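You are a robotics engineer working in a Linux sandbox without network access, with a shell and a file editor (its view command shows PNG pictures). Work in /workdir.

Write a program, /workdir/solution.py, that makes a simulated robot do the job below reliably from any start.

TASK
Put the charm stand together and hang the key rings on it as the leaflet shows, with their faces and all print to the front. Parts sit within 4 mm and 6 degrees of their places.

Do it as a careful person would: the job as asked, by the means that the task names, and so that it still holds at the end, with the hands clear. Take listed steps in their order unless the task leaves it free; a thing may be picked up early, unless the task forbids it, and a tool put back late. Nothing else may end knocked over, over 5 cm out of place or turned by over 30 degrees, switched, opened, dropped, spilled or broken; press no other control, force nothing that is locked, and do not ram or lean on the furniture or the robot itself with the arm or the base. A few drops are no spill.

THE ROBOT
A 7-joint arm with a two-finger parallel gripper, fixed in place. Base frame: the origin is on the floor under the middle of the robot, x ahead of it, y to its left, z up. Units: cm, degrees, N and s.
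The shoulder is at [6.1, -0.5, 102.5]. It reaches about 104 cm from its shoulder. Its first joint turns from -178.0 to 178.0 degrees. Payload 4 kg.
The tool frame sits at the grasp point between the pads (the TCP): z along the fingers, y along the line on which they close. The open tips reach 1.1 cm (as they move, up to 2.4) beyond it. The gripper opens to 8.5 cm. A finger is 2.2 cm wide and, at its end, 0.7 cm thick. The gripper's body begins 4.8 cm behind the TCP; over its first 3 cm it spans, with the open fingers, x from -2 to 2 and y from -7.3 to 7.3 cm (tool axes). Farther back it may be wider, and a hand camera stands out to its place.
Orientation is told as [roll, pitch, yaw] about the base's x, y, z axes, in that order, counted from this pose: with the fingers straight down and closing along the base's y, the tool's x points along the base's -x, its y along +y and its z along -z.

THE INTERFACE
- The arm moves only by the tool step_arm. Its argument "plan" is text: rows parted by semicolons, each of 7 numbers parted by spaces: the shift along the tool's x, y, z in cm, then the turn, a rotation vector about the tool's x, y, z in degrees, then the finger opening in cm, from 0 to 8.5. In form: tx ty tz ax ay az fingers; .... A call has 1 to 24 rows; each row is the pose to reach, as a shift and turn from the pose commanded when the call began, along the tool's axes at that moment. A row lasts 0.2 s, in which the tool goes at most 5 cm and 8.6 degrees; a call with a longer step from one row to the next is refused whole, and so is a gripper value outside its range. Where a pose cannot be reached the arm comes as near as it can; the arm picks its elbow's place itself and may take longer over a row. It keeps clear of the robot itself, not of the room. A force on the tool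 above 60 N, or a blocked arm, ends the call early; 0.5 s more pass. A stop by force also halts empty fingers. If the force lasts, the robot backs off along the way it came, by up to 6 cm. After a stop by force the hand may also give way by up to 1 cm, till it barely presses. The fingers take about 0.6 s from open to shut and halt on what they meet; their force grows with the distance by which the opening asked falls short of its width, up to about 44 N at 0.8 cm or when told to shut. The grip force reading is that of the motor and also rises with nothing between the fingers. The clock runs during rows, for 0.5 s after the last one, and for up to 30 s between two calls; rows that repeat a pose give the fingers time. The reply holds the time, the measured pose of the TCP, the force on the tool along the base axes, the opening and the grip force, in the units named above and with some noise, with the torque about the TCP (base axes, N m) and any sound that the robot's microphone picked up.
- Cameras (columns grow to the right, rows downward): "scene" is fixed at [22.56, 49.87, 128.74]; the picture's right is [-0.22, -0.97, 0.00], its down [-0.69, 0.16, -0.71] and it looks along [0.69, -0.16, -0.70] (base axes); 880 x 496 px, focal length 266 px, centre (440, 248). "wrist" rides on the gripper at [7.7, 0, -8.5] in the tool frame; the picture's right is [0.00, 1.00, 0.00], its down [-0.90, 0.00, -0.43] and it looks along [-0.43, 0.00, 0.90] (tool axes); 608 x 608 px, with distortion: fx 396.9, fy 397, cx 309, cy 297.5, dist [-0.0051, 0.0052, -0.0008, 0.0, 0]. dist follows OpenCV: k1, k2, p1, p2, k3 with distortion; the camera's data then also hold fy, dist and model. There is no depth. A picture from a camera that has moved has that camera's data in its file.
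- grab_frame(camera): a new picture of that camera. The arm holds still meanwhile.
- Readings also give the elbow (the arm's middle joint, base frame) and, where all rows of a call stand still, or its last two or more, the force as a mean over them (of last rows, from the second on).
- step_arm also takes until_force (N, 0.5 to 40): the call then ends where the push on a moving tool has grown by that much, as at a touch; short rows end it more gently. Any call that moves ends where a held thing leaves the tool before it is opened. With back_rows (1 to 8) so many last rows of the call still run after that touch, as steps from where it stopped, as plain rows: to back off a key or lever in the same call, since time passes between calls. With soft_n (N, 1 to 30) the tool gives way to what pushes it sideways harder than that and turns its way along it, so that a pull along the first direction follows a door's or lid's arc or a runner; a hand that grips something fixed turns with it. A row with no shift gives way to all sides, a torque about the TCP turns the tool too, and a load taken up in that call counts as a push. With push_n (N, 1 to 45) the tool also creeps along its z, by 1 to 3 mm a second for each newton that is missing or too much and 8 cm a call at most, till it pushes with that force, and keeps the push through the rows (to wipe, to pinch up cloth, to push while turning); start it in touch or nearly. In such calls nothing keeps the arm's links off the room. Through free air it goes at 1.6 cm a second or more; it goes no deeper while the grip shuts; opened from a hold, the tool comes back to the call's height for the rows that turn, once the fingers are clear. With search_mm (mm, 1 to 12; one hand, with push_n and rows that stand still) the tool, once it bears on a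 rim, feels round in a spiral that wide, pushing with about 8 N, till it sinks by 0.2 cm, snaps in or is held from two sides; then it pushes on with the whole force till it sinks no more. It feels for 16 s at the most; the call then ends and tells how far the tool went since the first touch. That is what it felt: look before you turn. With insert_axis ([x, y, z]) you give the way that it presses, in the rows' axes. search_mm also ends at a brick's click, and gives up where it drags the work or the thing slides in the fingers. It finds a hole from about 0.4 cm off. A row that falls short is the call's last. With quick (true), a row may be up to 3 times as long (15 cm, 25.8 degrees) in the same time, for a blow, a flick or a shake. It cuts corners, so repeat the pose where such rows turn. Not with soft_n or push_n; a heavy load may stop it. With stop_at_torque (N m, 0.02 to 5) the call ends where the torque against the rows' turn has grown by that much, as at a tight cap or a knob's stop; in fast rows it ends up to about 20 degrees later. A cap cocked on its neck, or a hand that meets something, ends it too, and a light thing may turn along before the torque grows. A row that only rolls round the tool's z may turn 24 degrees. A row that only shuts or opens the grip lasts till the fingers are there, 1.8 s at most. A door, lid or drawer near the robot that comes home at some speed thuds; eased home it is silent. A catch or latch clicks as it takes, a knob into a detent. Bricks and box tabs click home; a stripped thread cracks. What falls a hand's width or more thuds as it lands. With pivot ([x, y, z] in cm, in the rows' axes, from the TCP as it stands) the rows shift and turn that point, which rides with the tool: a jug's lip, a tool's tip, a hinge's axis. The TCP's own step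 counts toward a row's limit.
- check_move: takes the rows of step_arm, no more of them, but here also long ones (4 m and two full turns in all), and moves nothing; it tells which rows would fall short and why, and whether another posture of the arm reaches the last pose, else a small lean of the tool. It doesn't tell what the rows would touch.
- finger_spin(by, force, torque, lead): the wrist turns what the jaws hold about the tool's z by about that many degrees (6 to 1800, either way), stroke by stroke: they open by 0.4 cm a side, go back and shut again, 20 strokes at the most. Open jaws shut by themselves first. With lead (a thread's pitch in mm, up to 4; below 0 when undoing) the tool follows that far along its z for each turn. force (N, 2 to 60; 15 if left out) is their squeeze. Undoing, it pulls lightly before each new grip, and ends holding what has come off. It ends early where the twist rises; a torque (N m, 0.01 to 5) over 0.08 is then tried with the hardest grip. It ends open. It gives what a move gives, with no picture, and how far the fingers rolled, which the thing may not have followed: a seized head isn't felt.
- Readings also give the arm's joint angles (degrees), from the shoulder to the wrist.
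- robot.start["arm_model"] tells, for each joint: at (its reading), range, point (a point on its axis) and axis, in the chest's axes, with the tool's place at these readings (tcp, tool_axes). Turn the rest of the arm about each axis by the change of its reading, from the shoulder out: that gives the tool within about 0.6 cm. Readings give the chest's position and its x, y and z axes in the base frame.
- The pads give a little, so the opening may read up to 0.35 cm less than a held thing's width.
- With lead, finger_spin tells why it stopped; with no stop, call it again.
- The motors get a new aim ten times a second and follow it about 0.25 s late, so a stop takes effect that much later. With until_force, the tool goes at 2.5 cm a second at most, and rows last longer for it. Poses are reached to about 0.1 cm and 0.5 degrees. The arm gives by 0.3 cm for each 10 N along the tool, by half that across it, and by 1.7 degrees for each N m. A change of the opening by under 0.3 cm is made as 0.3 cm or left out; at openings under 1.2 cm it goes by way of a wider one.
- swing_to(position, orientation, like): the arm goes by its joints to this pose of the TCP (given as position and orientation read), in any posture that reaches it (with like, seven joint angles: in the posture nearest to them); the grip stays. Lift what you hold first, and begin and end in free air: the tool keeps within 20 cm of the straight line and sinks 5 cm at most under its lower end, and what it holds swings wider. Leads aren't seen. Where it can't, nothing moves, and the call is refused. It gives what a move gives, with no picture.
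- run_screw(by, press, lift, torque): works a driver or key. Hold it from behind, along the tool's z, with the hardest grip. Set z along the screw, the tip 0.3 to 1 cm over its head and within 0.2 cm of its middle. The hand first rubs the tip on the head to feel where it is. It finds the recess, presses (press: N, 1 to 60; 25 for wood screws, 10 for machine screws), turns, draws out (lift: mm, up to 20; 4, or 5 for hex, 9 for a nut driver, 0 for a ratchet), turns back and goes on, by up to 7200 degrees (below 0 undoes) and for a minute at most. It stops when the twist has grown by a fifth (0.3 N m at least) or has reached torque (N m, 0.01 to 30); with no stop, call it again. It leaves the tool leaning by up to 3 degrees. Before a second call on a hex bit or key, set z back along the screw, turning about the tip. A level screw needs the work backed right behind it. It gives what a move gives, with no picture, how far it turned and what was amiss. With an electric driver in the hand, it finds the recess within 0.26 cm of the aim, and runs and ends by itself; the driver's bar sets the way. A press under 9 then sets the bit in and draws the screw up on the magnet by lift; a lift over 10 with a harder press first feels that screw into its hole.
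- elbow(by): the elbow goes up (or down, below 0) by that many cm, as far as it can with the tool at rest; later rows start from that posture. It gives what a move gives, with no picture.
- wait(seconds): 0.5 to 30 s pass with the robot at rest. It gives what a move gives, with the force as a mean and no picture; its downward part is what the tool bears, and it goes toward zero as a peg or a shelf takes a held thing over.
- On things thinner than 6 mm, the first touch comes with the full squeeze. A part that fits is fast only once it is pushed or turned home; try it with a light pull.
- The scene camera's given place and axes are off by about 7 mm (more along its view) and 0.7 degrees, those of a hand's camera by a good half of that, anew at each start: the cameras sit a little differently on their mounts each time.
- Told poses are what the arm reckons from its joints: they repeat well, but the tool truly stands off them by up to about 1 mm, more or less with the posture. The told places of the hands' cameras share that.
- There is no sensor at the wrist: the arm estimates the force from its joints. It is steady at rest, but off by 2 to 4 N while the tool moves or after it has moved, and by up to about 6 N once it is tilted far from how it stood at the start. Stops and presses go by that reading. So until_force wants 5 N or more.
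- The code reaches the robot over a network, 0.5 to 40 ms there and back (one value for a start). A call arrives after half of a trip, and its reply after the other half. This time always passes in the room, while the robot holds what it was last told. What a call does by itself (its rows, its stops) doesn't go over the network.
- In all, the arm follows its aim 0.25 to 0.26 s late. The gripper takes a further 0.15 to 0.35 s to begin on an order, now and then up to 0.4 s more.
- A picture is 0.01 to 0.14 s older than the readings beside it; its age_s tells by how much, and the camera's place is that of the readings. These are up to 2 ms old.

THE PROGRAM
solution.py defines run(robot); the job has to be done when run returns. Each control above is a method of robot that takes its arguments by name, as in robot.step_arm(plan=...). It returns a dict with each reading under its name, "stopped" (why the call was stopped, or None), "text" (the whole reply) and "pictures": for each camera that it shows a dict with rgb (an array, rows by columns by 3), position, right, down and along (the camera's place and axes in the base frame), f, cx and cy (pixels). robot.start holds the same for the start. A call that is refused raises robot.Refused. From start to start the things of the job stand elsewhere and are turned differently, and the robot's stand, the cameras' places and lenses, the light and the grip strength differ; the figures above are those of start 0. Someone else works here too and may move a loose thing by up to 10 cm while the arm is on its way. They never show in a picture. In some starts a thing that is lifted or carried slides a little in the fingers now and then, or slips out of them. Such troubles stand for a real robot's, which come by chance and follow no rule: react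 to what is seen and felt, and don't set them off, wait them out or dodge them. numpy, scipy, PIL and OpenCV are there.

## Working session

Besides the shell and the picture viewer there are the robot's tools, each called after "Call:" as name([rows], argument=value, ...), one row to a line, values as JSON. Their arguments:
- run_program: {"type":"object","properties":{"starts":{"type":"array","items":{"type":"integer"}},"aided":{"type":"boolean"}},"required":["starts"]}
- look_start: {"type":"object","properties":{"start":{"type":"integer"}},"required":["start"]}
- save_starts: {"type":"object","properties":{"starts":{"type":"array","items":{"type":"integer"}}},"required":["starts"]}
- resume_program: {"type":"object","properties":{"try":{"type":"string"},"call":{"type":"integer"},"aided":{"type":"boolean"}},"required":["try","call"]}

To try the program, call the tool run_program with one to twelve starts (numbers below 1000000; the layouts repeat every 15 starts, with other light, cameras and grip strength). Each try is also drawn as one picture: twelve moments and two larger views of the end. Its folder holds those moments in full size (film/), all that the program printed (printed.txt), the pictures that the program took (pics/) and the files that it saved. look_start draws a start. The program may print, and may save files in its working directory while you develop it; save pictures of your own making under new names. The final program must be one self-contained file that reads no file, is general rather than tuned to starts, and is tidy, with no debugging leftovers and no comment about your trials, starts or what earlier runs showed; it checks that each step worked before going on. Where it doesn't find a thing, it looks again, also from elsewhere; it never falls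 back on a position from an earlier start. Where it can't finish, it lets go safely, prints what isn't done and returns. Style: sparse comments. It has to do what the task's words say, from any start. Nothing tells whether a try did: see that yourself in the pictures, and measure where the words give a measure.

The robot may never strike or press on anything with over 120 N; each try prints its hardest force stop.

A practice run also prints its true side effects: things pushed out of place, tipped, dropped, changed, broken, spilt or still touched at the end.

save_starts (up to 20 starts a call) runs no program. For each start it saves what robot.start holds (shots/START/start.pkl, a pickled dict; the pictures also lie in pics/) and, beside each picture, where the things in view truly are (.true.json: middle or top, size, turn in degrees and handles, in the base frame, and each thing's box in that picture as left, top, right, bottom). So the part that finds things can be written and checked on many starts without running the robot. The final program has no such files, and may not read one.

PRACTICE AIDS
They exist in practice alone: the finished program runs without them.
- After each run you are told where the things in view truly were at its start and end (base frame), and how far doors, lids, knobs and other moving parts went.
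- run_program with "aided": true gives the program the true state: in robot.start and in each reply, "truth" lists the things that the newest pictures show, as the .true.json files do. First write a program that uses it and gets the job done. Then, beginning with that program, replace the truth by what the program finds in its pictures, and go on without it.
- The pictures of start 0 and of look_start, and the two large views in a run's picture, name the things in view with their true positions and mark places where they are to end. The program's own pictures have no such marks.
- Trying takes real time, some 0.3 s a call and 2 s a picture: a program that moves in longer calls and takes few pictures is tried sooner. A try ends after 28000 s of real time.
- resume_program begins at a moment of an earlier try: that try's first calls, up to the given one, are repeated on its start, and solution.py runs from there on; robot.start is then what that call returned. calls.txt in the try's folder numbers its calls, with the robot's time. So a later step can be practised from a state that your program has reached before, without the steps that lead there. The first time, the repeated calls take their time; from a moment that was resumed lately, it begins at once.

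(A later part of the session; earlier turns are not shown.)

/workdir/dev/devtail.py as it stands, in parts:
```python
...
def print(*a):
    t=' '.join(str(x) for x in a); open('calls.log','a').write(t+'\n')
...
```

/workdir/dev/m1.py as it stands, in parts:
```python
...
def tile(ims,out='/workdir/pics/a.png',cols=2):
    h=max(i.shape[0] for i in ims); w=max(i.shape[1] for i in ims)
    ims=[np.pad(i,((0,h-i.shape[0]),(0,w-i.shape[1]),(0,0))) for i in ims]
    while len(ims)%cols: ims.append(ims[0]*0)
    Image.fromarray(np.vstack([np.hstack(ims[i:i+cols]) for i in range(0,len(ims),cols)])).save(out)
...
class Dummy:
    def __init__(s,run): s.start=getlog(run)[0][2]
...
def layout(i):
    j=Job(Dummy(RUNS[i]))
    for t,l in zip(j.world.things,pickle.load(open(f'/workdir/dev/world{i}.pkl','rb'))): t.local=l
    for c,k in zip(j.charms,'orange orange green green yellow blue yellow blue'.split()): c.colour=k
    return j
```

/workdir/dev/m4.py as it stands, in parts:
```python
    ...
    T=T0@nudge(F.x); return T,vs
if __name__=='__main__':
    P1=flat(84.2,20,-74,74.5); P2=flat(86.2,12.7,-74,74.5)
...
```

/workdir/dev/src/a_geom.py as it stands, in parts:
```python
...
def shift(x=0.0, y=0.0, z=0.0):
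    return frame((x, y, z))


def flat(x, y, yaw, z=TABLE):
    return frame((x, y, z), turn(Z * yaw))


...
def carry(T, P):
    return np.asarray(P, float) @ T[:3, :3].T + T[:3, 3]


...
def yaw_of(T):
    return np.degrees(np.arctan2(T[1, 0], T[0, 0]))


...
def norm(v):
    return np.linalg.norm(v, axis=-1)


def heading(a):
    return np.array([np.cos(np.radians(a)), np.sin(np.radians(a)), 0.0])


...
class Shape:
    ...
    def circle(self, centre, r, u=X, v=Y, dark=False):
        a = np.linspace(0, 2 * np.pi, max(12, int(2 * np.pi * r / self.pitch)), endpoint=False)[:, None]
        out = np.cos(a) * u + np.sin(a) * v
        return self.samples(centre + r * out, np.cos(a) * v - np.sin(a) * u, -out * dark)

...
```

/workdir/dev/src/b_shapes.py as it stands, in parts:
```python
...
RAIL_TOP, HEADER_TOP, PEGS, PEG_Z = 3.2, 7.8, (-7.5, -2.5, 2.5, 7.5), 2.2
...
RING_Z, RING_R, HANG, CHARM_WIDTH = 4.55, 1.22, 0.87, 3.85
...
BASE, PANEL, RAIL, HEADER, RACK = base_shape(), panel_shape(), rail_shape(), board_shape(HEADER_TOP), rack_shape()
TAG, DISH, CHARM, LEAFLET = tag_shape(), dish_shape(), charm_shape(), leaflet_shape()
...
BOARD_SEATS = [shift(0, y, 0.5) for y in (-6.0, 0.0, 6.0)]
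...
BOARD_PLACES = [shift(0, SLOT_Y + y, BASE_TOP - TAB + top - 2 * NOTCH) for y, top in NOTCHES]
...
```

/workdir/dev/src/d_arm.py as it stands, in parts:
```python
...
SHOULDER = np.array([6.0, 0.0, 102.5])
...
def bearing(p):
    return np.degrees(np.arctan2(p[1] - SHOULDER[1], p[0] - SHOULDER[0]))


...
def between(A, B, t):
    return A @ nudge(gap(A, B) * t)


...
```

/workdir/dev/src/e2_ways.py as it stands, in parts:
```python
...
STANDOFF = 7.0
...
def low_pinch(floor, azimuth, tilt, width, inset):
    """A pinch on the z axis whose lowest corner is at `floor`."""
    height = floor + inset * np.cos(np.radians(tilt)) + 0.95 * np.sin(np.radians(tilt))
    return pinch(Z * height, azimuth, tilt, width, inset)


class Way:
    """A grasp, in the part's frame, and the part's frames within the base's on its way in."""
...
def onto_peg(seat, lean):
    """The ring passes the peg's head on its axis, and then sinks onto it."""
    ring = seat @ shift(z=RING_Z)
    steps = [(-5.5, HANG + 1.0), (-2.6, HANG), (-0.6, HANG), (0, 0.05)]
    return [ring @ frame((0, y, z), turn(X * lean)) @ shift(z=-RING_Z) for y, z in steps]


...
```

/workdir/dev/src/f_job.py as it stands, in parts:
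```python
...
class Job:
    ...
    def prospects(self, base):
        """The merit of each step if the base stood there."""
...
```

```bash
cd /workdir; cat dev/src/d_arm.py dev/src/e_world.py dev/src/e2_ways.py dev/src/f_job.py
```

```text
# ---------------------------------------------------------------- the arm

SHOULDER = np.array([6.0, 0.0, 102.5])
WRIST_BACK, UPPER_ARM, FOREARM = 31.0, 42.08, 31.43
REACH = (26.0, 72.0)
LENS = frame((7.7, 0, -8.45), np.array([[0, -0.9027, -0.4303], [1, 0, 0], [0, -0.4303, 0.9027]]))


def aim(p, azimuth, tilt):
    """Tool frame at p: fingers leaning by `tilt` from straight down towards `azimuth`, camera uppermost."""
    return frame(p, turn(Z * azimuth) @ turn(Y * (180 - tilt)) @ np.diag([-1.0, -1.0, 1.0]))


def aim_eye(eye, azimuth, tilt):
    T = aim((0, 0, 0), azimuth, tilt)
    return frame(eye - carry(T, LENS[:3, 3])) @ T


def bearing(p):
    return np.degrees(np.arctan2(p[1] - SHOULDER[1], p[0] - SHOULDER[0]))


def reach_margin(T):
    """By how much (cm) the arm, elbow up, can take that tool frame; below 0 if it can't."""
    wrist = T[:3, 3] - WRIST_BACK * T[:3, 2] - SHOULDER
    d = norm(wrist)
    way = wrist / d
    up = Z - way * way[2]
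    a = np.arccos(np.clip((d * d + FOREARM ** 2 - UPPER_ARM ** 2) / (2 * d * FOREARM), -1, 1))
    bend = np.degrees(np.arccos((way * np.cos(a) - up / norm(up) * np.sin(a)) @ T[:3, 2]))
    return min(REACH[1] - d, d - REACH[0], (112 - bend) / 3)


def between(A, B, t):
    return A @ nudge(gap(A, B) * t)


class Chain:
    """The arm's joints, to foresee the postures that a path leads to."""

    def __init__(self, start):
        model = start['arm_model']
        chest = frame(start['chest position'], np.array(start['chest axes']).T)
        self.at, self.range = np.array(model['at']), np.array(model['range'])
        self.points, self.axes = carry(chest, model['point']), np.array(model['axis']) @ chest[:3, :3].T
        self.tool = chest @ frame(model['tcp'], np.array(model['tool_axes']).T)

    def pose(self, q):
        G, points, axes = np.eye(4), [], []
        for p, axis, angle in zip(self.points, self.axes, q - self.at):
            points.append(carry(G, p))
            axes.append(G[:3, :3] @ axis)
            R = turn(axis * angle)
            G = G @ frame(p - R @ p, R)
        return G @ self.tool, np.array(points), np.array(axes)

    def follow(self, q, poses):
        """Joint angles and points at each pose, as the joints move the least."""
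        angles, joints = [], []
        for goal in poses:
            T, points, axes = self.pose(q)
            J = np.r_[np.cross(axes, T[:3, 3] - points).T / 100, axes.T]
            error = np.r_[(goal[:3, 3] - T[:3, 3]) / 100, np.radians(turn_of(goal[:3, :3] @ T[:3, :3].T))]
            q = q + np.degrees(J.T @ np.linalg.solve(J @ J.T + 1e-4 * np.eye(6), error))
            angles.append(q)
            joints.append(points)
        return np.array(angles), np.array(joints)

    def posture(self, T, side):
        """Joint angles for T with the elbow up (0) or some way to the left (1) or right (-1)."""
        q = np.array([bearing(T[:3, 3]) + 60 * side, 40 * abs(side), 70 * side, 95, -40 * side, 60, 10 * side])
        return self.follow(q, [between(self.pose(q)[0], T, min(t, 1)) for t in np.arange(0.1, 1.4, 0.1)])[0][-1]


class Arm:
    """Moves and pictures. `T` is where the tool truly is by the camera's reckoning."""

    def __init__(self, robot):
        self.robot, self.chain = robot, Chain(robot.start)
        self.parent, self.root, self.seat = None, self, np.eye(4)
        self.mount, self.lens, self.bias, self.cast = np.eye(4), None, np.eye(4), np.ones(3, np.float32)
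        self.note(robot.start)
        self.grip = min(self.width, 8.5)

    def note(self, reading):
        self.told = tool_frame(reading)
        self.aimed = self.told
        self.width = reading['width']
        self.force = np.array(reading['ft_force'], float)
        self.q, self.text = np.array(reading['joint angles'], float), reading['text']
        return reading

    @property
    def T(self):
        return self.told @ self.bias

    def rows(self, poses, free=True, **options):
        """Rows count from the pose last aimed at; in free air that reckoning is drawn towards the readings."""
        plan = '; '.join(' '.join('%.3f' % v for v in (*gap(self.aimed @ self.bias, T), self.grip)) for T in poses)
        reading = self.note(self.robot.step_arm(plan=plan, **options))
        aimed = poses[-1] @ inv(self.bias)
        if not (reading['stopped'] or 'push_n' in options or 'out of reach' in self.text):
            off = norm(gap(aimed, self.told)[:3])
            self.aimed = between(aimed, self.told, 0.3 if free and off < 0.3 else 0.0) if off < 1.5 else self.told
        return reading

    def trace(self, waypoints, step, angle):
        """Rows along the waypoints, starting and ending gently."""
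        points = [self.aimed @ self.bias, *waypoints]
        gaps = [gap(A, B) for A, B in zip(points, points[1:])]
        ends = np.r_[0, np.cumsum([max(norm(d[:3]) / step, norm(d[3:]) / angle, 1e-6) for d in gaps])]
        pace = np.ones(1)
        while pace.sum() < ends[-1]:
            i = np.arange(len(pace) + 1)
            pace = np.minimum(1.0, 0.4 * (1 + np.minimum(i, i[::-1])))
        out = []
        for s in np.cumsum(pace) / pace.sum() * ends[-1]:
            k = min(np.searchsorted(ends, s, 'right'), len(gaps)) - 1
            out.append(points[k] @ nudge(gaps[k] * (s - ends[k]) / (ends[k + 1] - ends[k])))
        return out

    def move(self, *waypoints, step=4.0, angle=7.0, rest=2, **options):
        """True if the move ran to its end."""
        poses = self.trace(waypoints, step, angle)
        poses += poses[-1:] * rest
        while poses:
            count = len(poses) if len(poses) <= 22 else min(22, len(poses) - 4)
            part, poses = poses[:count], poses[count:]
            d = gap(self.aimed @ self.bias, part[0])
            if norm(d[:3]) > 4.9 or norm(d[3:]) > 8.5:
                part.insert(0, part[0] @ nudge(gap(part[0], self.aimed @ self.bias) / 2))
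            if self.rows(part, **options)['stopped'] or norm(gap(self.T, part[-1])[:3]) > 2.5:
                return False
        return True

    def fingers(self, opening):
        self.grip = opening
        self.rows([self.aimed @ self.bias] * 3, free=False)

    def swing(self, T, posture):
        orientation = Rotation.from_matrix(T[:3, :3] @ DOWNWARD).as_euler('xyz', degrees=True).tolist()
        self.note(self.robot.swing_to(position=T[:3, 3].tolist(), orientation=orientation, like=posture.tolist()))

    def picture(self):
        view = View(self.robot.grab_frame(camera='wrist')['pictures']['wrist'], self.told, self.width, self.mount)
        view.cast = self.cast
        if self.lens is not None:
            view.tool = view.cam @ inv(self.lens)
            view.remount(self.mount)
            self.bias = inv(self.told) @ view.tool
        return view


# ---------------------------------------------------------------- the table and what is on it

class Thing:
    """A shape whose frame is kept relative to what carries it."""

    def __init__(self, name, shape, local=None, parent=None, colour=None):
        self.name, self.shape, self.local, self.parent, self.colour = name, shape, local, parent, colour

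    @property
    def T(self):
        return self.local if self.parent is None else self.parent.T @ self.local

    @property
    def root(self):
        return self if self.parent is None else self.parent.root

    @property
    def known(self):
        return self.root.T is not None

    @property
    def seat(self):
        """Its frame within its root's."""
        return np.eye(4) if self.parent is None else self.parent.seat @ self.local

    def put(self, T, parent=None):
        self.parent, self.local = parent, T if parent is None else inv(parent.T) @ T


class World:
    def __init__(self):
        self.things = []

    def add(self, *args, **options):
        self.things.append(Thing(*args, **options))
        return self.things[-1]

    def family(self, root):
        return [t for t in self.things if t.root is root]

    def whole(self, root):
        """The shape of a thing with all that it carries."""
        return group([(t.shape, t.seat) for t in self.family(root)])

    def solids(self, without=()):
        return [(t.T, t.shape.boxes) for t in self.things if t not in without and t.known]


def clearance(solids, balls, poses):
    """Least distance of the spheres, given in the tool's frame, from the solids and the table."""
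    P = np.concatenate([carry(T, balls[:, :3]) for T in poses])
    r = np.tile(balls[:, 3], len(poses))
    least = (P[:, 2] - r).min() - TABLE
    for T, boxes in solids:
        lo, hi = (boxes[:, 0] - boxes[:, 1]).min(0), (boxes[:, 0] + boxes[:, 1]).max(0)
        near = box_distance(P, T, np.array([[(lo + hi) / 2, (hi - lo) / 2]])) - r < min(least, 4.0)
        if near.any():
            least = min(least, (box_distance(P[near], T, boxes) - r[near]).min())
    return min(least, 4.0)


def path_poses(waypoints, step=1.0):
    poses = [waypoints[0]]
    for A, B in zip(waypoints, waypoints[1:]):
        d = gap(A, B)
        count = int(np.ceil((norm(d[:3]) + 0.25 * norm(d[3:])) / step + 1e-6))
        poses += [A @ nudge(d * (i + 1) / count) for i in range(count)]
    return poses


def raised(T, z):
    """T lifted to that height, and drawn in if the arm's reach asks for it."""
    T = shift(z=max(0, z - T[2, 3])) @ T
    for _ in range(30):
        wrist = T[:3, 3] - WRIST_BACK * T[:3, 2] - SHOULDER
        if norm(wrist) < REACH[1]:
            break
        T = frame(-heading(bearing(wrist + SHOULDER))) @ T
    return T


def route(solids, balls, start, goal, margin=2.0):
    """Waypoints from start to goal that keep clear and within reach."""
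    margin = min(margin, 0.9 * clearance(solids, balls, [start, goal]))
    options = [[goal]]
    for z in np.arange(min(start[2, 3], goal[2, 3]) + 4, 128, 4):
        A, B = raised(start, z), raised(goal, z)
        middle = between(A, B, 0.5)
        outward = heading(bearing(middle[:3, 3]))
        options += [[A, B, goal]] + [[A, frame(outward * d) @ middle, B, goal] for d in (-7, 7, -14)]
    best = -np.inf, None
    for waypoints in options:
        poses = path_poses([start, *waypoints], 1.5)
        if min(map(reach_margin, poses)) > min(0, reach_margin(start), reach_margin(goal)) - 0.5:
            room = clearance(solids, balls, poses)
            if room >= margin:
                return waypoints
            best = max(best, (room, waypoints), key=lambda b: b[0])
    if best[0] < min(0.3, margin):
        raise Trouble('there is no clear way for the arm')
    return best[1]


# ---------------------------------------------------------------- ways to take and set a part

STANDOFF = 7.0
LOOSE = 1.5


def pinch(point, azimuth, tilt, width, inset):
    """Tool frame whose pads, at that opening, meet `point` at `inset` behind their tips."""
    return aim(point, azimuth, tilt) @ shift(z=inset - tip_reach(width))


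def low_pinch(floor, azimuth, tilt, width, inset):
    """A pinch on the z axis whose lowest corner is at `floor`."""
    height = floor + inset * np.cos(np.radians(tilt)) + 0.95 * np.sin(np.radians(tilt))
    return pinch(Z * height, azimuth, tilt, width, inset)


class Way:
    """A grasp, in the part's frame, and the part's frames within the base's on its way in."""

    def __init__(self, grasp, width, play, path, cost):
        self.grasp, self.width, self.opening, self.path, self.cost = grasp, width, width + play, path, cost


def from_above(grasp, seat, depth):
    hover = shift(z=depth + LOOSE) @ seat
    return [hover @ frame(-4 * grasp[:3, 2]), hover, seat]


def onto_peg(seat, lean):
    """The ring passes the peg's head on its axis, and then sinks onto it."""
    ring = seat @ shift(z=RING_Z)
    steps = [(-5.5, HANG + 1.0), (-2.6, HANG), (-0.6, HANG), (0, 0.05)]
    return [ring @ frame((0, y, z), turn(X * lean)) @ shift(z=-RING_Z) for y, z in steps]


def ways(shape, seat):
    if shape is PANEL:
        for tilt, height in ((50, 7.5), (60, 7.5), (40, 10.5), (30, 11.0)):
            grasp = pinch((0, -3.0, height), 90, tilt, 2 * HALF, 1.3)
            yield Way(grasp, 2 * HALF, 2.0, from_above(grasp, seat, TAB), abs(tilt - 50) / 40)
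    elif shape is RAIL or shape is HEADER:
        for azimuth, tilt in itertools.product((0, 180), (10, 18, 26, 34, 42)):
            floor = 1.3 if shape is RAIL else HEADER_TOP - 3.0
            grasp = low_pinch(floor, azimuth, tilt, 2 * HALF, 1.0)
            yield Way(grasp, 2 * HALF, 1.4, from_above(grasp, seat, 2 * NOTCH), abs(tilt - 28) / 40)
    elif shape is TAG:
        for tilt in (30, 40, 50):
            grasp = low_pinch(2.1, 90, tilt, 5.0, 1.0)
            yield Way(grasp, 5.0, 1.4, from_above(grasp, seat, TAG_DEPTH), abs(tilt - 40) / 40)
    elif shape is DISH:
        for tilt, azimuth, spin in itertools.product((25, 35, 45, 55), range(-60, 91, 15), (60, 75, 90)):
            grasp = low_pinch(RECESS_DEPTH + 0.3, azimuth, tilt, 2 * DISH_R, 0.7)
            path = from_above(grasp, seat @ frame(R=turn(Z * (spin - azimuth))), RECESS_DEPTH)
            yield Way(grasp, 2 * DISH_R, 1.6, path, abs(tilt - 33) / 40 + abs(spin - 80) / 100)
    else:
        for tilt, lean in ((45, 0), (40, 5), (35, 10), (30, 15), (25, 20)):
            grasp = low_pinch(1.3, 90, tilt, CHARM_WIDTH, 0.7)
            yield Way(grasp, CHARM_WIDTH, 1.0, onto_peg(seat, lean), lean / 30)


def way_poses(way, start, base):
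    """The tool's frames at the part's start, and at its seat."""
    grasp, placed = start @ way.grasp, [base @ T @ way.grasp for T in way.path]
    return ([grasp @ shift(z=-STANDOFF), grasp @ shift(z=-STANDOFF / 2), grasp, shift(z=3.5) @ grasp],
            placed + [placed[-1] @ shift(z=-STANDOFF)])


def merit(way, shape, start, base, solids):
    """Above 0 if the hand can do it; grows with the room and the reach that are left."""
    taking, setting = way_poses(way, start, base)
    reach = min(map(reach_margin, taking + setting))
    own = box_distance(carry(way.grasp, BODY_BALLS[:, :3]), np.eye(4), shape.boxes) - BODY_BALLS[:, 3]
    if reach < 0 or own.min() < 0.3:
        return min(reach, own.min() - 0.3)
    room = min(clearance(solids, hand_balls(way.opening)[PAD_BALLS:], taking),
               clearance(solids, hand_balls(way.width + 0.4)[PAD_BALLS:], setting))
    room = min(room, clearance(solids, hand_balls(way.opening)[:PAD_BALLS], taking) * 8 + 1)
    margin = min(room, reach / 2, 1.5)
    return margin if margin < 0 else margin / (1 + way.cost)


# ---------------------------------------------------------------- the job

LOOKOUTS = [(55, 42, 124, 35), (30, 36, 122, 25), (30, 60, 126, 42), (8, 62, 126, 42), (0, 45, 122, 32)]


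def lookout(azimuth, radius, height, tilt):
    return aim_eye(SHOULDER * (1, 1, 0) + heading(azimuth) * radius + Z * height, azimuth, tilt)


class Job:
    def __init__(self, robot):
        self.arm, self.world = Arm(robot), World()
        add = self.world.add
        self.base = add('base', BASE)
        self.panel_block, self.board_block = add('panel holder', PANEL_BLOCK), add('rail holder', BOARD_BLOCK)
        self.tag_block, self.rack = add('tag holder', TAG_BLOCK), add('key ring holder', RACK)
        self.panels = [add('side panel', PANEL, T, self.panel_block) for T in PANEL_SEATS]
        self.boards = [add(name, shape, T, self.board_block) for name, shape, T in
                       zip(('lower rail', 'upper rail', 'header'), (RAIL, RAIL, HEADER), BOARD_SEATS)]
        self.tag = add('price tag', TAG, TAG_SEAT, self.tag_block)
        self.dishes = [add(colour + ' dish', DISH, colour=colour) for colour in ('pink', 'green')]
        self.charms = [add('key ring', CHARM, shift(x, y, 0.4), self.rack) for x, y in RACK_SLOTS]
        self.leaflet = add('leaflet', LEAFLET)
        self.load = None

    def find(self, root, plan):
        shape, rest, yaws, where = self.world.whole(root), flat(0, 0, 0), range(0, 360, 3), 1.0
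        if root is self.leaflet:
            rest, yaws, where = LEAFLET_REST, range(-120, 0, 2), norm(plan.grid - SHOULDER[:2]) > 72
        elif root.shape is DISH:
            tint = plan.mean(TABLE + DISH_TOP, lambda v, uv: v.sample(uv, tinted(v, root.colour, 0.3)))
            yaws, where = [0], cv2.blur(tint, (13, 13)) > 0.4
        guesses = plan.guesses(shape, rest, yaws, 6, where)
        if root in (self.rack, self.tag_block):
            guesses = [T for T in both_ways(guesses) if T[:3, 1] @ (T[:3, 3] - SHOULDER) > 0]
        if root is self.leaflet:
            guesses = [T @ shift(x) for T in guesses for x in (-3, 0, 3)]
        return best_fit(plan.views, shape, guesses, 0.5)

    def survey(self):
        arm = self.arm
        arm.move(raised(arm.T, 116))
        home = lookout(bearing(arm.T[:3, 3]), 45, 128, 30)
        arm.swing(home, arm.chain.posture(home, 0))
        views = []
        for spot in LOOKOUTS:
            arm.move(lookout(*spot), rest=4)
            views.append(arm.picture())
        arm.mount, arm.lens = calibrate(views)
        plan = Plan(views)
        for thing in self.world.things:
            if thing.parent is None:
                thing.local = self.find(thing, plan)
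                print(thing.name, None if thing.local is None else (thing.T[:3, 3].round(2), round(yaw_of(thing.T), 1)))
        arm.picture()

    def steps(self):
        """The leaflet's steps: the parts that may be used, and the place."""
        steps = [(self.panels, place) for place in PANEL_PLACES]
        steps += [([board], place) for board, place in zip(self.boards, BOARD_PLACES)]
        steps += [([dish], DISH_PLACES[dish.colour]) for dish in self.dishes] + [([self.tag], TAG_PLACE)]
        return steps + [([c for c in self.charms if c.colour == colour], place) for colour, place in CHARM_PLACES]

    def best_way(self, parts, place):
        options = []
        for part in parts:
            if part.parent is not self.base:
                solids = self.world.solids([part])
                options += [(merit(way, part.shape, part.T, self.base.T, solids), part, way)
                            for way in ways(part.shape, place)]
        return max(options, key=lambda option: option[0])

    def prospects(self, base):
        """The merit of each step if the base stood there."""
        saved = [(t, t.parent, t.local) for t in self.world.things]
        self.base.local, merits = base, []
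        for parts, place in self.steps():
            value, part, way = self.best_way(parts, place)
            part.parent, part.local = self.base, place
            merits.append(value)
        for thing, parent, local in saved:
            thing.parent, thing.local = parent, local
        return merits

    def balls(self):
        balls = hand_balls(self.arm.width)
        if self.load is not None:
            P = carry(self.load.local, self.load.shape.P[::3])
            balls = np.r_[balls, np.c_[P, 0 * P[:, 0]]]
        return balls

    def travel(self, goal, margin=2.0):
        waypoints = route(self.world.solids([self.load]), self.balls(), self.arm.T, goal, margin)
        if not self.arm.move(*waypoints, rest=3):
            raise Trouble('the arm was stopped on its way')

    def look(self, root, spread=(0.7, 0.7, 0.15, 0.1, 0.1, 2)):
        view = self.arm.picture()
        T, fit = settle([view], self.world.whole(root), root.T, spread, others=self.world.solids(self.world.family(root)))
        print('look', root.name, gap(root.T, T).round(2), round(fit.share, 2), fit.seen)
        root.local = T
        return view
```

```bash
cd /workdir; cat dev/build.py dev/devtail.py dev/m1.py dev/x2.py dev/x3.py dev/t8.py dev/t1.py; ls start0/pics; ls shots | head -30
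```

```text
import sys,glob,base64
args=sys.argv[1:]
src=''.join(open(f).read() for f in sorted(glob.glob('/workdir/dev/src/*.py'),key=lambda f:f.split('/')[-1].replace('2_','z').replace('3_','zz')))
if args and args[0]!='final':
    if args[0]!='-': src+='\n'+open(args[0]).read()
    src+='\nSTATE=%r\n'%(base64.b64encode(open(args[1],'rb').read()) if len(args)>1 else None)
    src+=open('/workdir/dev/devtail.py').read()
open('/workdir/solution.py','w').write(src)
compile(src,'s','exec')

# DEV ONLY
import pickle as _pk, time as _tm
class _Log:
    def __init__(s, r):
        if 'arm_model' not in r.start: r.start.update(_pk.loads(_b64.b64decode(STATE))['start'])
        s._r=r; s.start=r.start; s.Refused=r.Refused; s.log=[('start',{},r.start)]
    def __getattr__(s, n):
        f=getattr(s._r,n)
        def g(**k):
            r=f(**k); s.log.append((n,k,r))
            if n!='grab_frame' and n!='check_move':
                ex=[l for l in r['text'].split('\n') if not l.startswith(('mean f','joints allow','time','position','orientation','ft_','width','grasp_f','joint','elbow','chest'))]
                open('calls.log','a').write('  #%d %s%s t=%.0f p=%s w=%.2f F=%s q=%s %s'%(len(s.log)-1,n[:5],''.join(' %s=%s'%(a,b) for a,b in k.items() if a not in('plan','insert_axis','position','orientation','like','pivot')),r['time'],r['position'],r['width'],[round(x) for x in r['ft_force']],[int(a) for a in r['joint angles']] if n=='swing_to' or k.get('plan','').count(';')>9 else '',' | '.join(ex))+'\n')
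            return r
        return g
_run=run
def run(robot):
    global LOG
    LOG=_Log(robot)
    try: _run(LOG)
    finally: _pk.dump(LOG.log,open('log.pkl','wb'))
def print(*a):
    t=' '.join(str(x) for x in a); open('calls.log','a').write(t+'\n')
np.set_printoptions(suppress=True,linewidth=200)
import base64 as _b64
def save(job,name):
    th=job.world.things; ix=lambda t: None if t is None else (th.index(t) if t in th else 'arm')
    a=job.arm
    st=dict(things=[(t.name,t.local,ix(t.parent),t.colour) for t in th],arm=(a.mount,a.lens,a.bias,a.cast,a.grip),load=ix(job.load),extra=getattr(job,'extra',None),start={k:v for k,v in LOG.start.items() if k in('arm_model',)})
    _pk.dump(st,open(name+'.pkl','wb')); print('SAVED',name,'at call',len(LOG.log)-1)
def restore(job,st=None):
    st=st or _pk.loads(_b64.b64decode(STATE)); th=job.world.things; a=job.arm
    while len(th)<len(st['things']): job.world.add('pot',POT)
    ob=lambda i: None if i is None else (a if i=='arm' else th[i])
    for t,(n,l,p,c) in zip(th,st['things']): t.name,t.local,t.parent,t.colour=n,l,ob(p),c
    a.mount,a.lens,a.bias,a.cast,a.grip=st['arm']; job.load=ob(st['load']); job.extra=st['extra']
import sys,pickle,glob,json,time
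sys.path.insert(0,'/workdir/dev')
for _f in sorted(glob.glob('/workdir/dev/src/*.py'),key=lambda f:f.split('/')[-1].replace('2_','z').replace('3_','zz')): exec(compile(open(_f).read(),_f,'exec'))
np.set_printoptions(suppress=True,linewidth=200)
from PIL import Image
def load(run,i,mount=None): return View(pickle.load(open(f'/workdir/runs/{run}/v{i}.pkl','rb'))['pictures']['wrist'],np.eye(4),8.5,mount)
def edge_offsets(items,shape,reach=2.5):
    rows={}
    for v,T,others in items:
        i,found,n,w=find_edges(v,shape,T,reach,others)
        if not len(i): continue
        f=lambda d:((v.project(carry(T,shape.P[i]+d))-found)*n).sum(1)
        r=f(0); J=np.stack([(f(e*1e-3)-r)*1e3 for e in np.eye(3)],1)
        for k,e in enumerate(shape.edge[i]): rows.setdefault(e,[]).append((*J[k],r[k],w[k]))
    for e in sorted(rows):
        a=np.array(rows[e]); J,r,w0=a[:,:3],a[:,3],a[:,4]; d=np.zeros(3)
        if w0.sum()<3: continue
        for s in (2,1,.7,.5,.5):
            w=w0/(1+((r+J@d)/s)**2)**2; H=J.T@(J*w[:,None])+np.eye(3)*30; d=-np.linalg.solve(H,J.T@(w*r))
        P=shape.P[shape.edge==e]; sd=np.sqrt(np.diag(np.linalg.inv(H)))
        print(e,'mid',P.mean(0).round(2),'dir',shape.T[shape.edge==e][0].round(1),'->',(P.mean(0)+d).round(3),'sd',sd.round(2),int(w.sum()))
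def draw(v,items,scale=2,crop=None,found=False):
    im=cv2.resize(v.rgb,None,fx=scale,fy=scale,interpolation=cv2.INTER_CUBIC)
    for shape,T,*o in items:
        i,fo,n,w=find_edges(v,shape,T,2.5,o[0] if o else ())
        uv=v.project(carry(T,shape.P[i]))
        for p,q,ww in zip(uv,fo,w):
            p=(p+.5)*scale-.5
            cv2.circle(im,(int(round(p[0])),int(round(p[1]))),1 if scale>1.4 else 0,(0,255,0) if ww>0 else (255,0,255),-1)
    if crop is not None:
        uv=np.concatenate([v.project(carry(T,s.P)) for s,T,*o in items]); lo=np.clip(uv.min(0)-crop,0,607)*scale; hi=np.clip(uv.max(0)+crop,0,608)*scale
        im=im[int(lo[1]):int(hi[1]),int(lo[0]):int(hi[0])]
    return im
def tile(ims,out='/workdir/pics/a.png',cols=2):
    h=max(i.shape[0] for i in ims); w=max(i.shape[1] for i in ims)
    ims=[np.pad(i,((0,h-i.shape[0]),(0,w-i.shape[1]),(0,0))) for i in ims]
    while len(ims)%cols: ims.append(ims[0]*0)
    Image.fromarray(np.vstack([np.hstack(ims[i:i+cols]) for i in range(0,len(ims),cols)])).save(out)
def small(v,n,label=None):
    im=cv2.resize(getattr(v,'rgb',v),(n,n),interpolation=cv2.INTER_AREA)
    if label is not None: cv2.putText(im,str(label),(3,15),0,.5,(255,255,0))
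    return im
def getlog(run): return pickle.load(open(glob.glob(f'/workdir/runs/{run}*/log.pkl')[0],'rb'))
def logviews(run,mount=None,lens=None):
    L=getlog(run); out={}; last=L[0][2]
    for i,(n,k,r) in enumerate(L):
        if n=='grab_frame' and k['camera']=='wrist':
            v=View(r['pictures']['wrist'],tool_frame(last),last['width'],mount); v.truth=r.get('truth'); out[i]=v
            if lens is not None: v.tool=v.cam@inv(lens); v.remount(mount)
        elif 'position' in r: last=r
    return out
class Dummy:
    def __init__(s,run): s.start=getlog(run)[0][2]
def getjob(run,name):
    j=Job(Dummy(run)); d={}; src=open('/workdir/dev/devtail.py').read(); exec(src[src.index('def restore'):],globals())
    restore(j,pickle.load(open(glob.glob(f'/workdir/runs/{run}*/{name}.pkl')[0],'rb')))
    return j,logviews(run,j.arm.mount,j.arm.lens)
RUNS={0:'005_start0',1:'005_start1/.',14:'007_start14',**{i:f'006_start{i}' for i in range(2,14)}}
RUNS[1]='005_start1'
def truth(i):
    T={}
    for c in ['scene','wrist']:
        for t in json.load(open(f'/workdir/shots/{i}/pics/000_{c}.true.json'))['things']: T[(t['name'],tuple(t['centre']))]=t
    return list(T.values())
def ortho(v,T,U,W,ur,wr,s=40,O=(0,0,0)):
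    u=np.arange(ur[0],ur[1],1/s); w=np.arange(wr[1],wr[0],-1/s)
    uv=v.project(carry(T,np.array(O)+u[None,:,None]*U+w[:,None,None]*W)).astype(np.float32)
    im=cv2.remap(v.rgb,uv[...,0],uv[...,1],cv2.INTER_CUBIC).copy()
    for a in np.arange(np.ceil(ur[0]),ur[1],1):
        for b in np.arange(np.ceil(wr[0]),wr[1],1):
            cv2.circle(im,(int(round((a-ur[0])*s)),int(round((wr[1]-b)*s))),1,(0,255,255),-1)
        cv2.putText(im,'%g'%a,(int((a-ur[0])*s)-5,im.shape[0]-3),0,.35,(0,255,0))
    for b in np.arange(np.ceil(wr[0]),wr[1],1): cv2.putText(im,'%g'%b,(0,int((wr[1]-b)*s)+4),0,.35,(0,255,0))
    return im
def layout(i):
    j=Job(Dummy(RUNS[i]))
    for t,l in zip(j.world.things,pickle.load(open(f'/workdir/dev/world{i}.pkl','rb'))): t.local=l
    for c,k in zip(j.charms,'orange orange green green yellow blue yellow blue'.split()): c.colour=k
    return j
def inhand(j,part,view,spread=(.4,.03,.4,.2,3,.2)):
    T,f=settle([view],part.shape,view.tool@part.local,spread,axes=view.tool,reaches=(6,4,2.5,2))
    print('inhand',gap(np.eye(4),inv(view.tool)@T@inv(part.local)).round(3),round(f.share,2),f.seen,f.doubt.round(2))
    return inv(view.tool)@T
def run(robot):
    j=Job(robot); a=j.arm; restore(j)
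    p=j.panels[0]; G=aim((0,-3.7,8),90,55)
    a.grip=3.0
    j.travel(p.T@G@shift(z=-7)); v=j.look(j.panel_block)
    T,f=settle([v],PANEL,p.T,(.2,.2,.1,.2,.2,1),others=j.world.solids([p])); print(gap(p.T,T).round(2),f.share); p.put(T,j.panel_block)
    a.move(p.T@G,step=2); a.hone(p.T@G,.04); a.fingers(0)
    v=a.picture(); p.put(p.T,a); j.load=p
    print('held',gap(inv(G),p.local).round(2)); inhand(j,p,v)
    a.move(shift(z=4)@a.T,step=1.5); v=a.picture(); p.local=inhand(j,p,v)
    goal=j.base.T@shift(SLOT_X,SLOT_Y,BASE_TOP-TAB)
    j.travel(shift(z=TAB+1.5)@goal@inv(p.local)); v=j.look(j.base); p.local=inhand(j,p,v)
    goal=j.base.T@shift(SLOT_X,SLOT_Y,BASE_TOP-TAB)
    a.hone(shift(z=TAB+.4)@goal@inv(p.local)); v=j.look(j.base); inhand(j,p,v)
    save(j,'hover')
    for dz in (.1,0,-.1,-.2,-.3,-.4):
        a.rows([shift(z=TAB+dz)@goal@inv(p.local)]*3); print(dz,gap(goal@shift(z=TAB),p.T).round(3))
    a.picture()
def run(robot):
    j=Job(robot); a=j.arm; restore(j); p=j.load; a.grip=0
    for dx,dy,tilt,push,mm in [(.1,.1,0,10,3),(-.2,.15,0,10,4),(.0,-.25,0,10,4),(.15,.15,4,10,4),(-.15,-.2,4,10,4)]:
        goal=j.base.T@shift(SLOT_X,SLOT_Y,BASE_TOP)
        a.move(goal@shift(z=1.5)@inv(p.local)); j.look(j.base)
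        goal=j.base.T@shift(SLOT_X,SLOT_Y,BASE_TOP)
        U=goal@frame((dx,dy,.15+.06*tilt),turn(X*tilt))@inv(p.local)
        a.move(U,step=1); print('from',gap(goal,p.T).round(2))
        a.rows([U]*2,push_n=push,search_mm=mm,insert_axis=(U[:3,:3].T@-Z).round(4).tolist()); print('to',gap(goal,p.T).round(2))
        a.move(shift(z=2.5)@a.T,step=1)
exec(open('/workdir/dev/m1.py').read())
for i in (0,5,9,7,8):
    j=layout(i); t0=time.time(); B=j.base.T; b=bearing(B[:3,3])
    print(i,'rad',norm(B[:2,3]-SHOULDER[:2]).round(),'skew',round(yaw_of(B)+90-b),np.round(j.prospects(B),1),round(time.time()-t0,1))
exec(open('/workdir/dev/m1.py').read())
for i in map(int,sys.argv[1:]):
    t0=time.time()
    V=list(logviews(RUNS[i],np.load(f'dev/mount{i}.npy')).values()); tr=truth(i)
    g=lambda n,k=0:[t for t in tr if n in t['name']][k]
    F=lambda t:flat(*t['centre'][:2],t['yaw'])
    j=Job(Dummy(RUNS[i]))
    ref={j.base:F(g('base')),j.rack:F(g('orange'))@shift(9.3,3),j.panel_block:F(g('panel'))@shift(3.8),j.board_block:F(g('header'))@shift(y=-6),j.tag_block:F(g('tag')),j.dishes[0]:F(g('pink')),j.dishes[1]:F(g('green clay')),j.leaflet:np.load(f'dev/leaflet{i}.npy')}
    plan=Plan(V); s=f'{i}'
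    for t,R in ref.items():
        T=j.find(t,plan); t.local=T
        if T is None: s+=f' {t.name}:NONE'
        else: d=gap(R,T); s+=f' {t.name[:5]}:{norm(d[:2]):.2f}'+(f'/{d[5]:.1f}' if t.shape is not DISH else '')
    print(s,round(time.time()-t0),flush=True)
    pickle.dump([t.local for t in j.world.things],open(f'dev/world{i}.pkl','wb'))
000_scene.json
000_scene.png
000_wrist.json
000_wrist.png
0
1
10
11
12
13
14
2
3
4
5
6
7
8
9
```

View /workdir/start0/pics/000_scene.png

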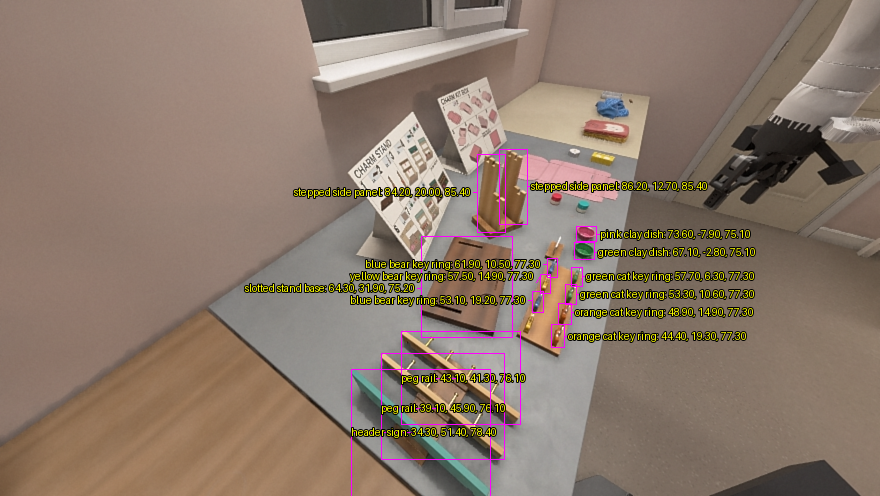

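```bash
cd /workdir; export OMP_NUM_THREADS=1; ls pics | head -50; cat > dev/t9.py <<'EOF'
exec(open('/workdir/dev/m1.py').read())
def topmap(j,s=3.2,extra=()):
    im=np.full((int(110*s),int(110*s),3),255,np.uint8)
    px=lambda P:np.stack([(85-P[...,1])*s,(110-P[...,0])*s],-1).round().astype(np.int32)
    cv2.circle(im,tuple(px(SHOULDER).tolist()),5,(255,0,0),-1)
    for r in (50,65,80): cv2.circle(im,tuple(px(SHOULDER).tolist()),int(r*s),(220,220,220),1)
    for t in j.world.things:
        if not t.known: continue
        for c,h in t.shape.boxes:
            if t.shape is LEAFLET: P=np.array([[-21,0,0],[21,0,0],[21,0,29],[-21,0,29]])
            else: P=c+h*np.array([[-1,-1,0],[1,-1,0],[1,1,0],[-1,1,0]])
            cv2.polylines(im,[px(carry(t.T,P))],True,(0,0,0),1)
    for T,col in [(j.base.T,(0,160,0)),*extra]:
        cv2.polylines(im,[px(carry(T,[[-13.5,-8.5,0],[13.5,-8.5,0],[13.5,8.5,0],[-13.5,8.5,0]]))],True,col,1)
        cv2.polylines(im,[px(carry(T,[[-13.5,-8.5,0],[13.5,-8.5,0]]))],False,col,3)
    return im
if __name__=='__main__' and len(sys.argv)==1:
    ims=[]
    for i in range(15):
        j=layout(i); im=topmap(j,2.4); cv2.putText(im,str(i),(3,15),0,.5,(255,0,0)); ims.append(im)
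        B=j.base.T; print(i,'rad',norm(B[:2,3]-SHOULDER[:2]).round(),'bearing',bearing(B[:3,3]).round(),'yaw',round(yaw_of(B)),[(t.name[:5],round(norm(t.T[:2,3]-SHOULDER[:2])),round(bearing(t.T[:3,3])),round(yaw_of(t.T))) for t in (j.panel_block,j.board_block,j.rack,j.tag_block)])
    tile(ims,cols=5)
EOF
python3 dev/t9.py
```

```text
a.png
b.png
pad0.png
pad2.png
pad3.png
sc0.png
sc1.png
sc2.png
sc3.png
0 rad 66.0 bearing 29.0 yaw -32 [('panel', 81, 12, -74), ('rail ', 57, 56, 41), ('key r', 49, 18, -44), ('tag h', 63, 5, -44)]
1 rad 68.0 bearing 34.0 yaw 62 [('panel', 72, 13, -39), ('rail ', 48, 64, 51), ('key r', 41, 29, -27), ('tag h', 52, 11, -31)]
2 rad 70.0 bearing 31.0 yaw -162 [('panel', 72, 12, -44), ('rail ', 64, 57, 42), ('key r', 45, 23, -30), ('tag h', 54, 2, -58)]
3 rad 60.0 bearing 32.0 yaw 162 [('panel', 74, 11, -44), ('rail ', 54, 63, 41), ('key r', 41, 18, -55), ('tag h', 62, 3, -17)]
4 rad 67.0 bearing 27.0 yaw 40 [('panel', 80, 10, -17), ('rail ', 50, 51, 48), ('key r', 46, 9, -47), ('tag h', 70, -2, -77)]
5 rad 70.0 bearing 34.0 yaw -28 [('panel', 83, 15, -20), ('rail ', 57, 59, 49), ('key r', 48, 32, -49), ('tag h', 67, 13, -58)]
6 rad 72.0 bearing 28.0 yaw 53 [('panel', 80, 9, -57), ('rail ', 53, 54, 31), ('key r', 49, 22, -61), ('tag h', 67, 8, -22)]
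7 rad 70.0 bearing 27.0 yaw -49 [('panel', 80, 9, -42), ('rail ', 54, 57, 46), ('key r', 49, 23, -55), ('tag h', 69, 3, -37)]
8 rad 68.0 bearing 29.0 yaw -44 [('panel', 75, 12, -39), ('rail ', 69, 53, 47), ('key r', 50, 21, -35), ('tag h', 67, 5, -12)]
9 rad 64.0 bearing 38.0 yaw -3 [('panel', 75, 17, -48), ('rail ', 57, 66, 44), ('key r', 36, 36, -48), ('tag h', 56, 9, -23)]
10 rad 73.0 bearing 35.0 yaw 166 [('panel', 79, 13, -77), ('rail ', 64, 59, 43), ('key r', 51, 23, -47), ('tag h', 67, 6, -62)]
11 rad 66.0 bearing 31.0 yaw 133 [('panel', 87, 19, -49), ('rail ', 59, 58, 21), ('key r', 51, 21, -53), ('tag h', 75, 15, -70)]
12 rad 73.0 bearing 35.0 yaw -49 [('panel', 75, 14, -27), ('rail ', 63, 57, 48), ('key r', 43, 29, -37), ('tag h', 64, 8, -6)]
13 rad 71.0 bearing 23.0 yaw -127 [('panel', 72, 3, -43), ('rail ', 53, 46, 51), ('key r', 45, 11, -43), ('tag h', 64, -8, -51)]
14 rad 67.0 bearing 34.0 yaw 61 [('panel', 75, 13, -49), ('rail ', 51, 61, 32), ('key r', 46, 21, -42), ('tag h', 60, 7, -20)]
```

View /workdir/pics/a.png

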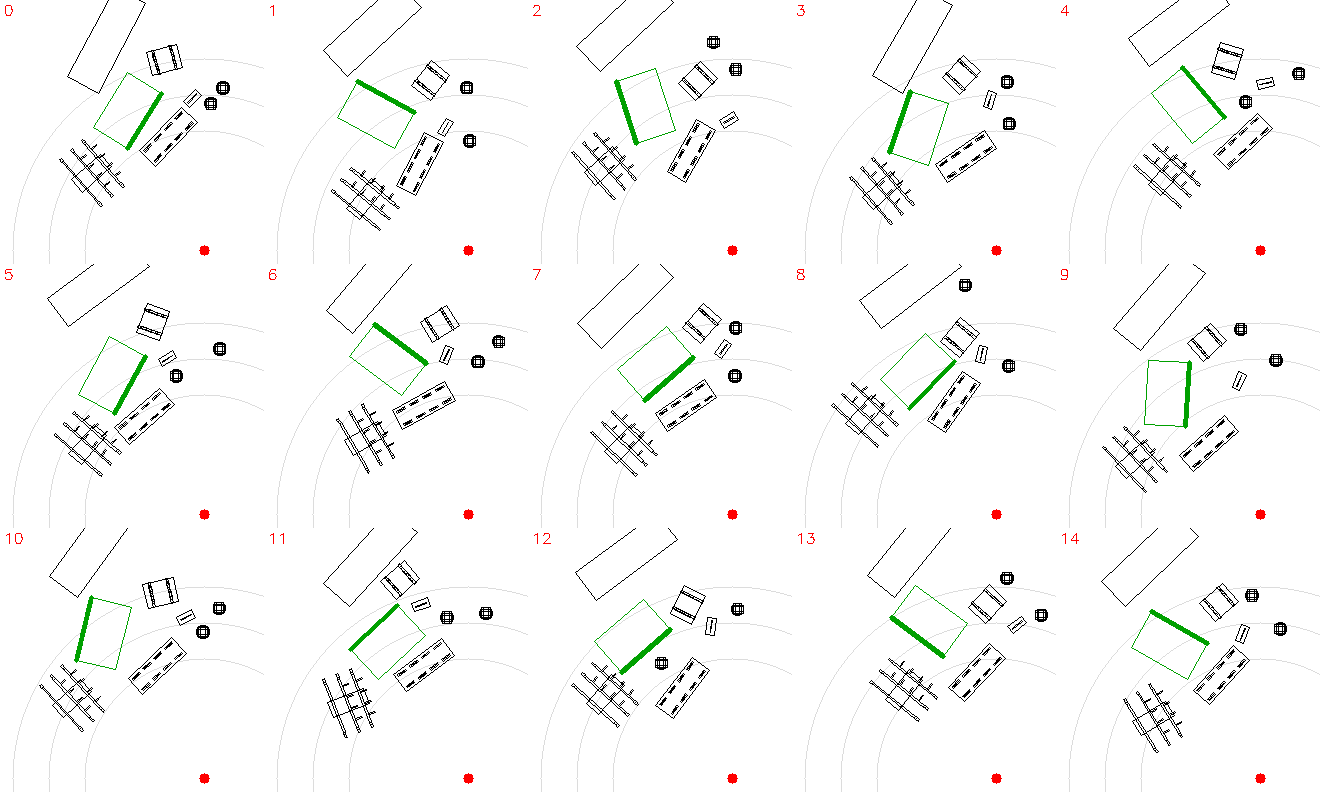

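```bash
cd /workdir; export OMP_NUM_THREADS=1; python3 - <<'EOF'
import re
p='dev/src/e2_ways.py'; s=open(p).read()
s=s.replace('''    def __init__(self, grasp, width, play, path, cost):
        self.grasp, self.width, self.opening, self.path, self.cost = grasp, width, width + play, path, cost
''','''    def __init__(self, grasp, width, play, path, cost, standoff=None):
        self.grasp, self.width, self.opening, self.path, self.cost = grasp, width, width + play, path, cost
        self.standoff = grasp @ shift(z=-STANDOFF) if standoff is None else standoff
''')
s=s.replace('''        for azimuth, tilt in itertools.product((0, 180), (10, 18, 26, 34, 42)):
            floor = 1.3 if shape is RAIL else HEADER_TOP - 3.0
''','''        for azimuth, tilt in itertools.product((0, 180), (10, 18, 26, 34, 42, 50)):
            floor = 1.3 if shape is RAIL else HEADER_TOP - 3.0
''')
s=s.replace('''        for tilt, lean in ((45, 0), (40, 5), (35, 10), (30, 15), (25, 20)):
            grasp = low_pinch(1.3, 90, tilt, CHARM_WIDTH, 0.7)
            yield Way(grasp, CHARM_WIDTH, 1.0, onto_peg(seat, lean), lean / 30)
''','''        for tilt, hanging in itertools.product(range(45, 0, -5), (45, 40, 35, 30)):
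            grasp, lean = low_pinch(1.3, 90, tilt, CHARM_WIDTH, 0.7), max(0, hanging - tilt)
            yield Way(grasp, CHARM_WIDTH, 1.0, onto_peg(seat, lean), lean / 30, shift(z=6) @ grasp)
''')
s=s.replace('''    return ([grasp @ shift(z=-STANDOFF), grasp @ shift(z=-STANDOFF / 2), grasp, shift(z=3.5) @ grasp],''','''    return ([start @ way.standoff, between(start @ way.standoff, grasp, 0.5), grasp, shift(z=3.5) @ grasp],''')
s=s.replace("margin = min(room, reach / 2, 1.5)","margin = min(room, reach, 1.5)")
open(p,'w').write(s)
p='dev/src/f_job.py'; s=open(p).read()
s=s.replace("zip(('lower rail', 'upper rail', 'header'), (RAIL, RAIL, HEADER), BOARD_SEATS)]","zip(('rail', 'rail', 'header'), (RAIL, RAIL, HEADER), BOARD_SEATS)]")
s=s.replace("for board, place in zip(self.boards, BOARD_PLACES)]","for board, place in zip([self.boards[i] for i in (1, 0, 2)], BOARD_PLACES)]")
open(p,'w').write(s)
p='dev/src/d_arm.py'; s=open(p).read()
s=s.replace("REACH = (26.0, 72.0)","REACH = (25.3, 72.0)")
open(p,'w').write(s)
EOF
cat > dev/t8.py <<'EOF'
exec(open('/workdir/dev/m1.py').read())
for i in (9,1):
  j=layout(i); B=j.base.T; b=bearing(B[:3,3])
  for rad in (62,66,70):
    for skew in (10,25,40,55):
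      t0=time.time(); p=SHOULDER+heading(b)*rad
      print(i,rad,skew,np.round(j.prospects(flat(p[0],p[1],b+skew-90)),1),round(time.time()-t0,1))
EOF
python3 dev/t8.py
```

```text
9 62 10 [ 1.5  1.5  0.3  0.8 -2.1  1.4  1.4  1.5 -0.3  0.  -0.  -0.3  0.2  0.2  0.2  0.1] 2.0
9 62 25 [ 1.5  1.5  0.3  1.4  1.2  1.4  1.4  1.5 -0.3  0.  -0.  -0.3  0.2  0.2  0.2  0.1] 2.0
9 62 40 [ 1.5  1.5  0.3  1.4  1.4  1.4  1.4  1.5 -0.3  0.  -0.  -0.3  0.2  0.2  0.2  0.1] 2.0
9 62 55 [ 1.5  1.5  0.3  1.4  1.4  1.4  1.4  1.5 -0.3  0.  -0.  -0.3  0.2  0.2  0.2  0.1] 2.0
9 66 10 [ 1.5  1.5  0.3 -2.1 -5.6  1.4  1.4  1.5 -0.3  0.  -0.  -0.3  0.2  0.2  0.2  0.1] 2.0
9 66 25 [ 1.5  1.5  0.3  1.3 -0.3  1.4  1.4  1.5 -0.3  0.  -0.  -0.3  0.2  0.2  0.2  0.1] 2.0
9 66 40 [ 1.5  1.5  0.3  1.4  1.3  1.4  1.4  1.5 -0.3  0.  -0.  -0.3  0.2  0.2  0.2  0.1] 2.1
9 66 55 [ 1.5  1.5  0.3  1.4  1.4  1.4  1.4  1.5 -0.3  0.  -0.  -0.3  0.2  0.2  0.2  0.1] 2.1
9 70 10 [ 1.5  1.5 -0.1 -5.7 -9.1  1.4  1.4  1.5 -0.3  0.  -0.  -0.3  0.2  0.2  0.2  0.1] 2.0
9 70 25 [ 1.5  1.5  0.2  0.8 -2.4  1.4  1.4  1.5 -0.3  0.  -0.  -0.3  0.2  0.2  0.2  0.1] 2.0
9 70 40 [ 1.5  1.5  0.3  1.3  1.1  1.4  1.4  1.5 -0.3  0.  -0.  -0.3  0.2  0.2  0.2  0.1] 2.1
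9 70 55 [ 1.5  1.5  0.3  1.4  1.3  1.4  1.4  1.5 -0.3  0.  -0.  -0.3  0.2  0.2  0.2  0.1] 2.1
1 62 10 [ 1.5  1.5  0.3  0.4 -2.1  1.4  1.4  1.5 -0.   0.6 -0.   0.6  0.6  0.6  0.4  0.1] 2.5
1 62 25 [ 1.5  1.5  0.3  1.4  1.2  1.4  1.4  1.5 -0.   0.6 -0.   0.6  0.6  0.6  0.4  0.1] 2.5
1 62 40 [ 1.5  1.5  0.3  1.4  1.4  1.4  1.4  1.5 -0.   0.6 -0.   0.6  0.6  0.6  0.4  0.1] 2.5
1 62 55 [ 1.5  1.5  0.3  1.4  1.4  1.4  1.4  1.5 -0.   0.6 -0.   0.6  0.6  0.6  0.4  0.1] 2.5
1 66 10 [ 1.5  1.5  0.3 -3.1 -5.6  1.4  1.4  1.5 -0.   0.6 -0.   0.6  0.6  0.6  0.4  0.1] 2.4
1 66 25 [ 1.5  1.5  0.3  0.7 -0.4  1.4  1.4  1.5 -0.   0.6 -0.   0.6  0.6  0.6  0.4  0.1] 2.4
1 66 40 [ 1.5  1.5  0.3  1.4  1.3  1.4  1.4  1.5 -0.   0.6 -0.   0.6  0.6  0.6  0.4  0.1] 2.5
1 66 55 [ 1.5  1.5  0.3  1.4  1.4  1.4  1.4  1.5 -0.   0.6 -0.   0.6  0.6  0.6  0.4  0.1] 2.5
1 70 10 [ 1.5  1.5 -0.1 -6.1 -9.1  1.4  1.4  1.5 -0.   0.6 -0.   0.6  0.6  0.6  0.4  0.1] 2.5
1 70 25 [ 1.5  1.5  0.2 -1.7 -2.4  1.4  1.4  1.5 -0.   0.6 -0.   0.6  0.6  0.6  0.4  0.1] 2.6
1 70 40 [ 1.5  1.5  0.3  0.7  1.1  1.4  1.4  1.5 -0.   0.6 -0.   0.6  0.6  0.6  0.4  0.1] 2.6
1 70 55 [ 1.5  1.5  0.3  1.4  1.3  1.4  1.4  1.5 -0.   0.6 -0.   0.6  0.6  0.6  0.4  0.1] 2.5
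```

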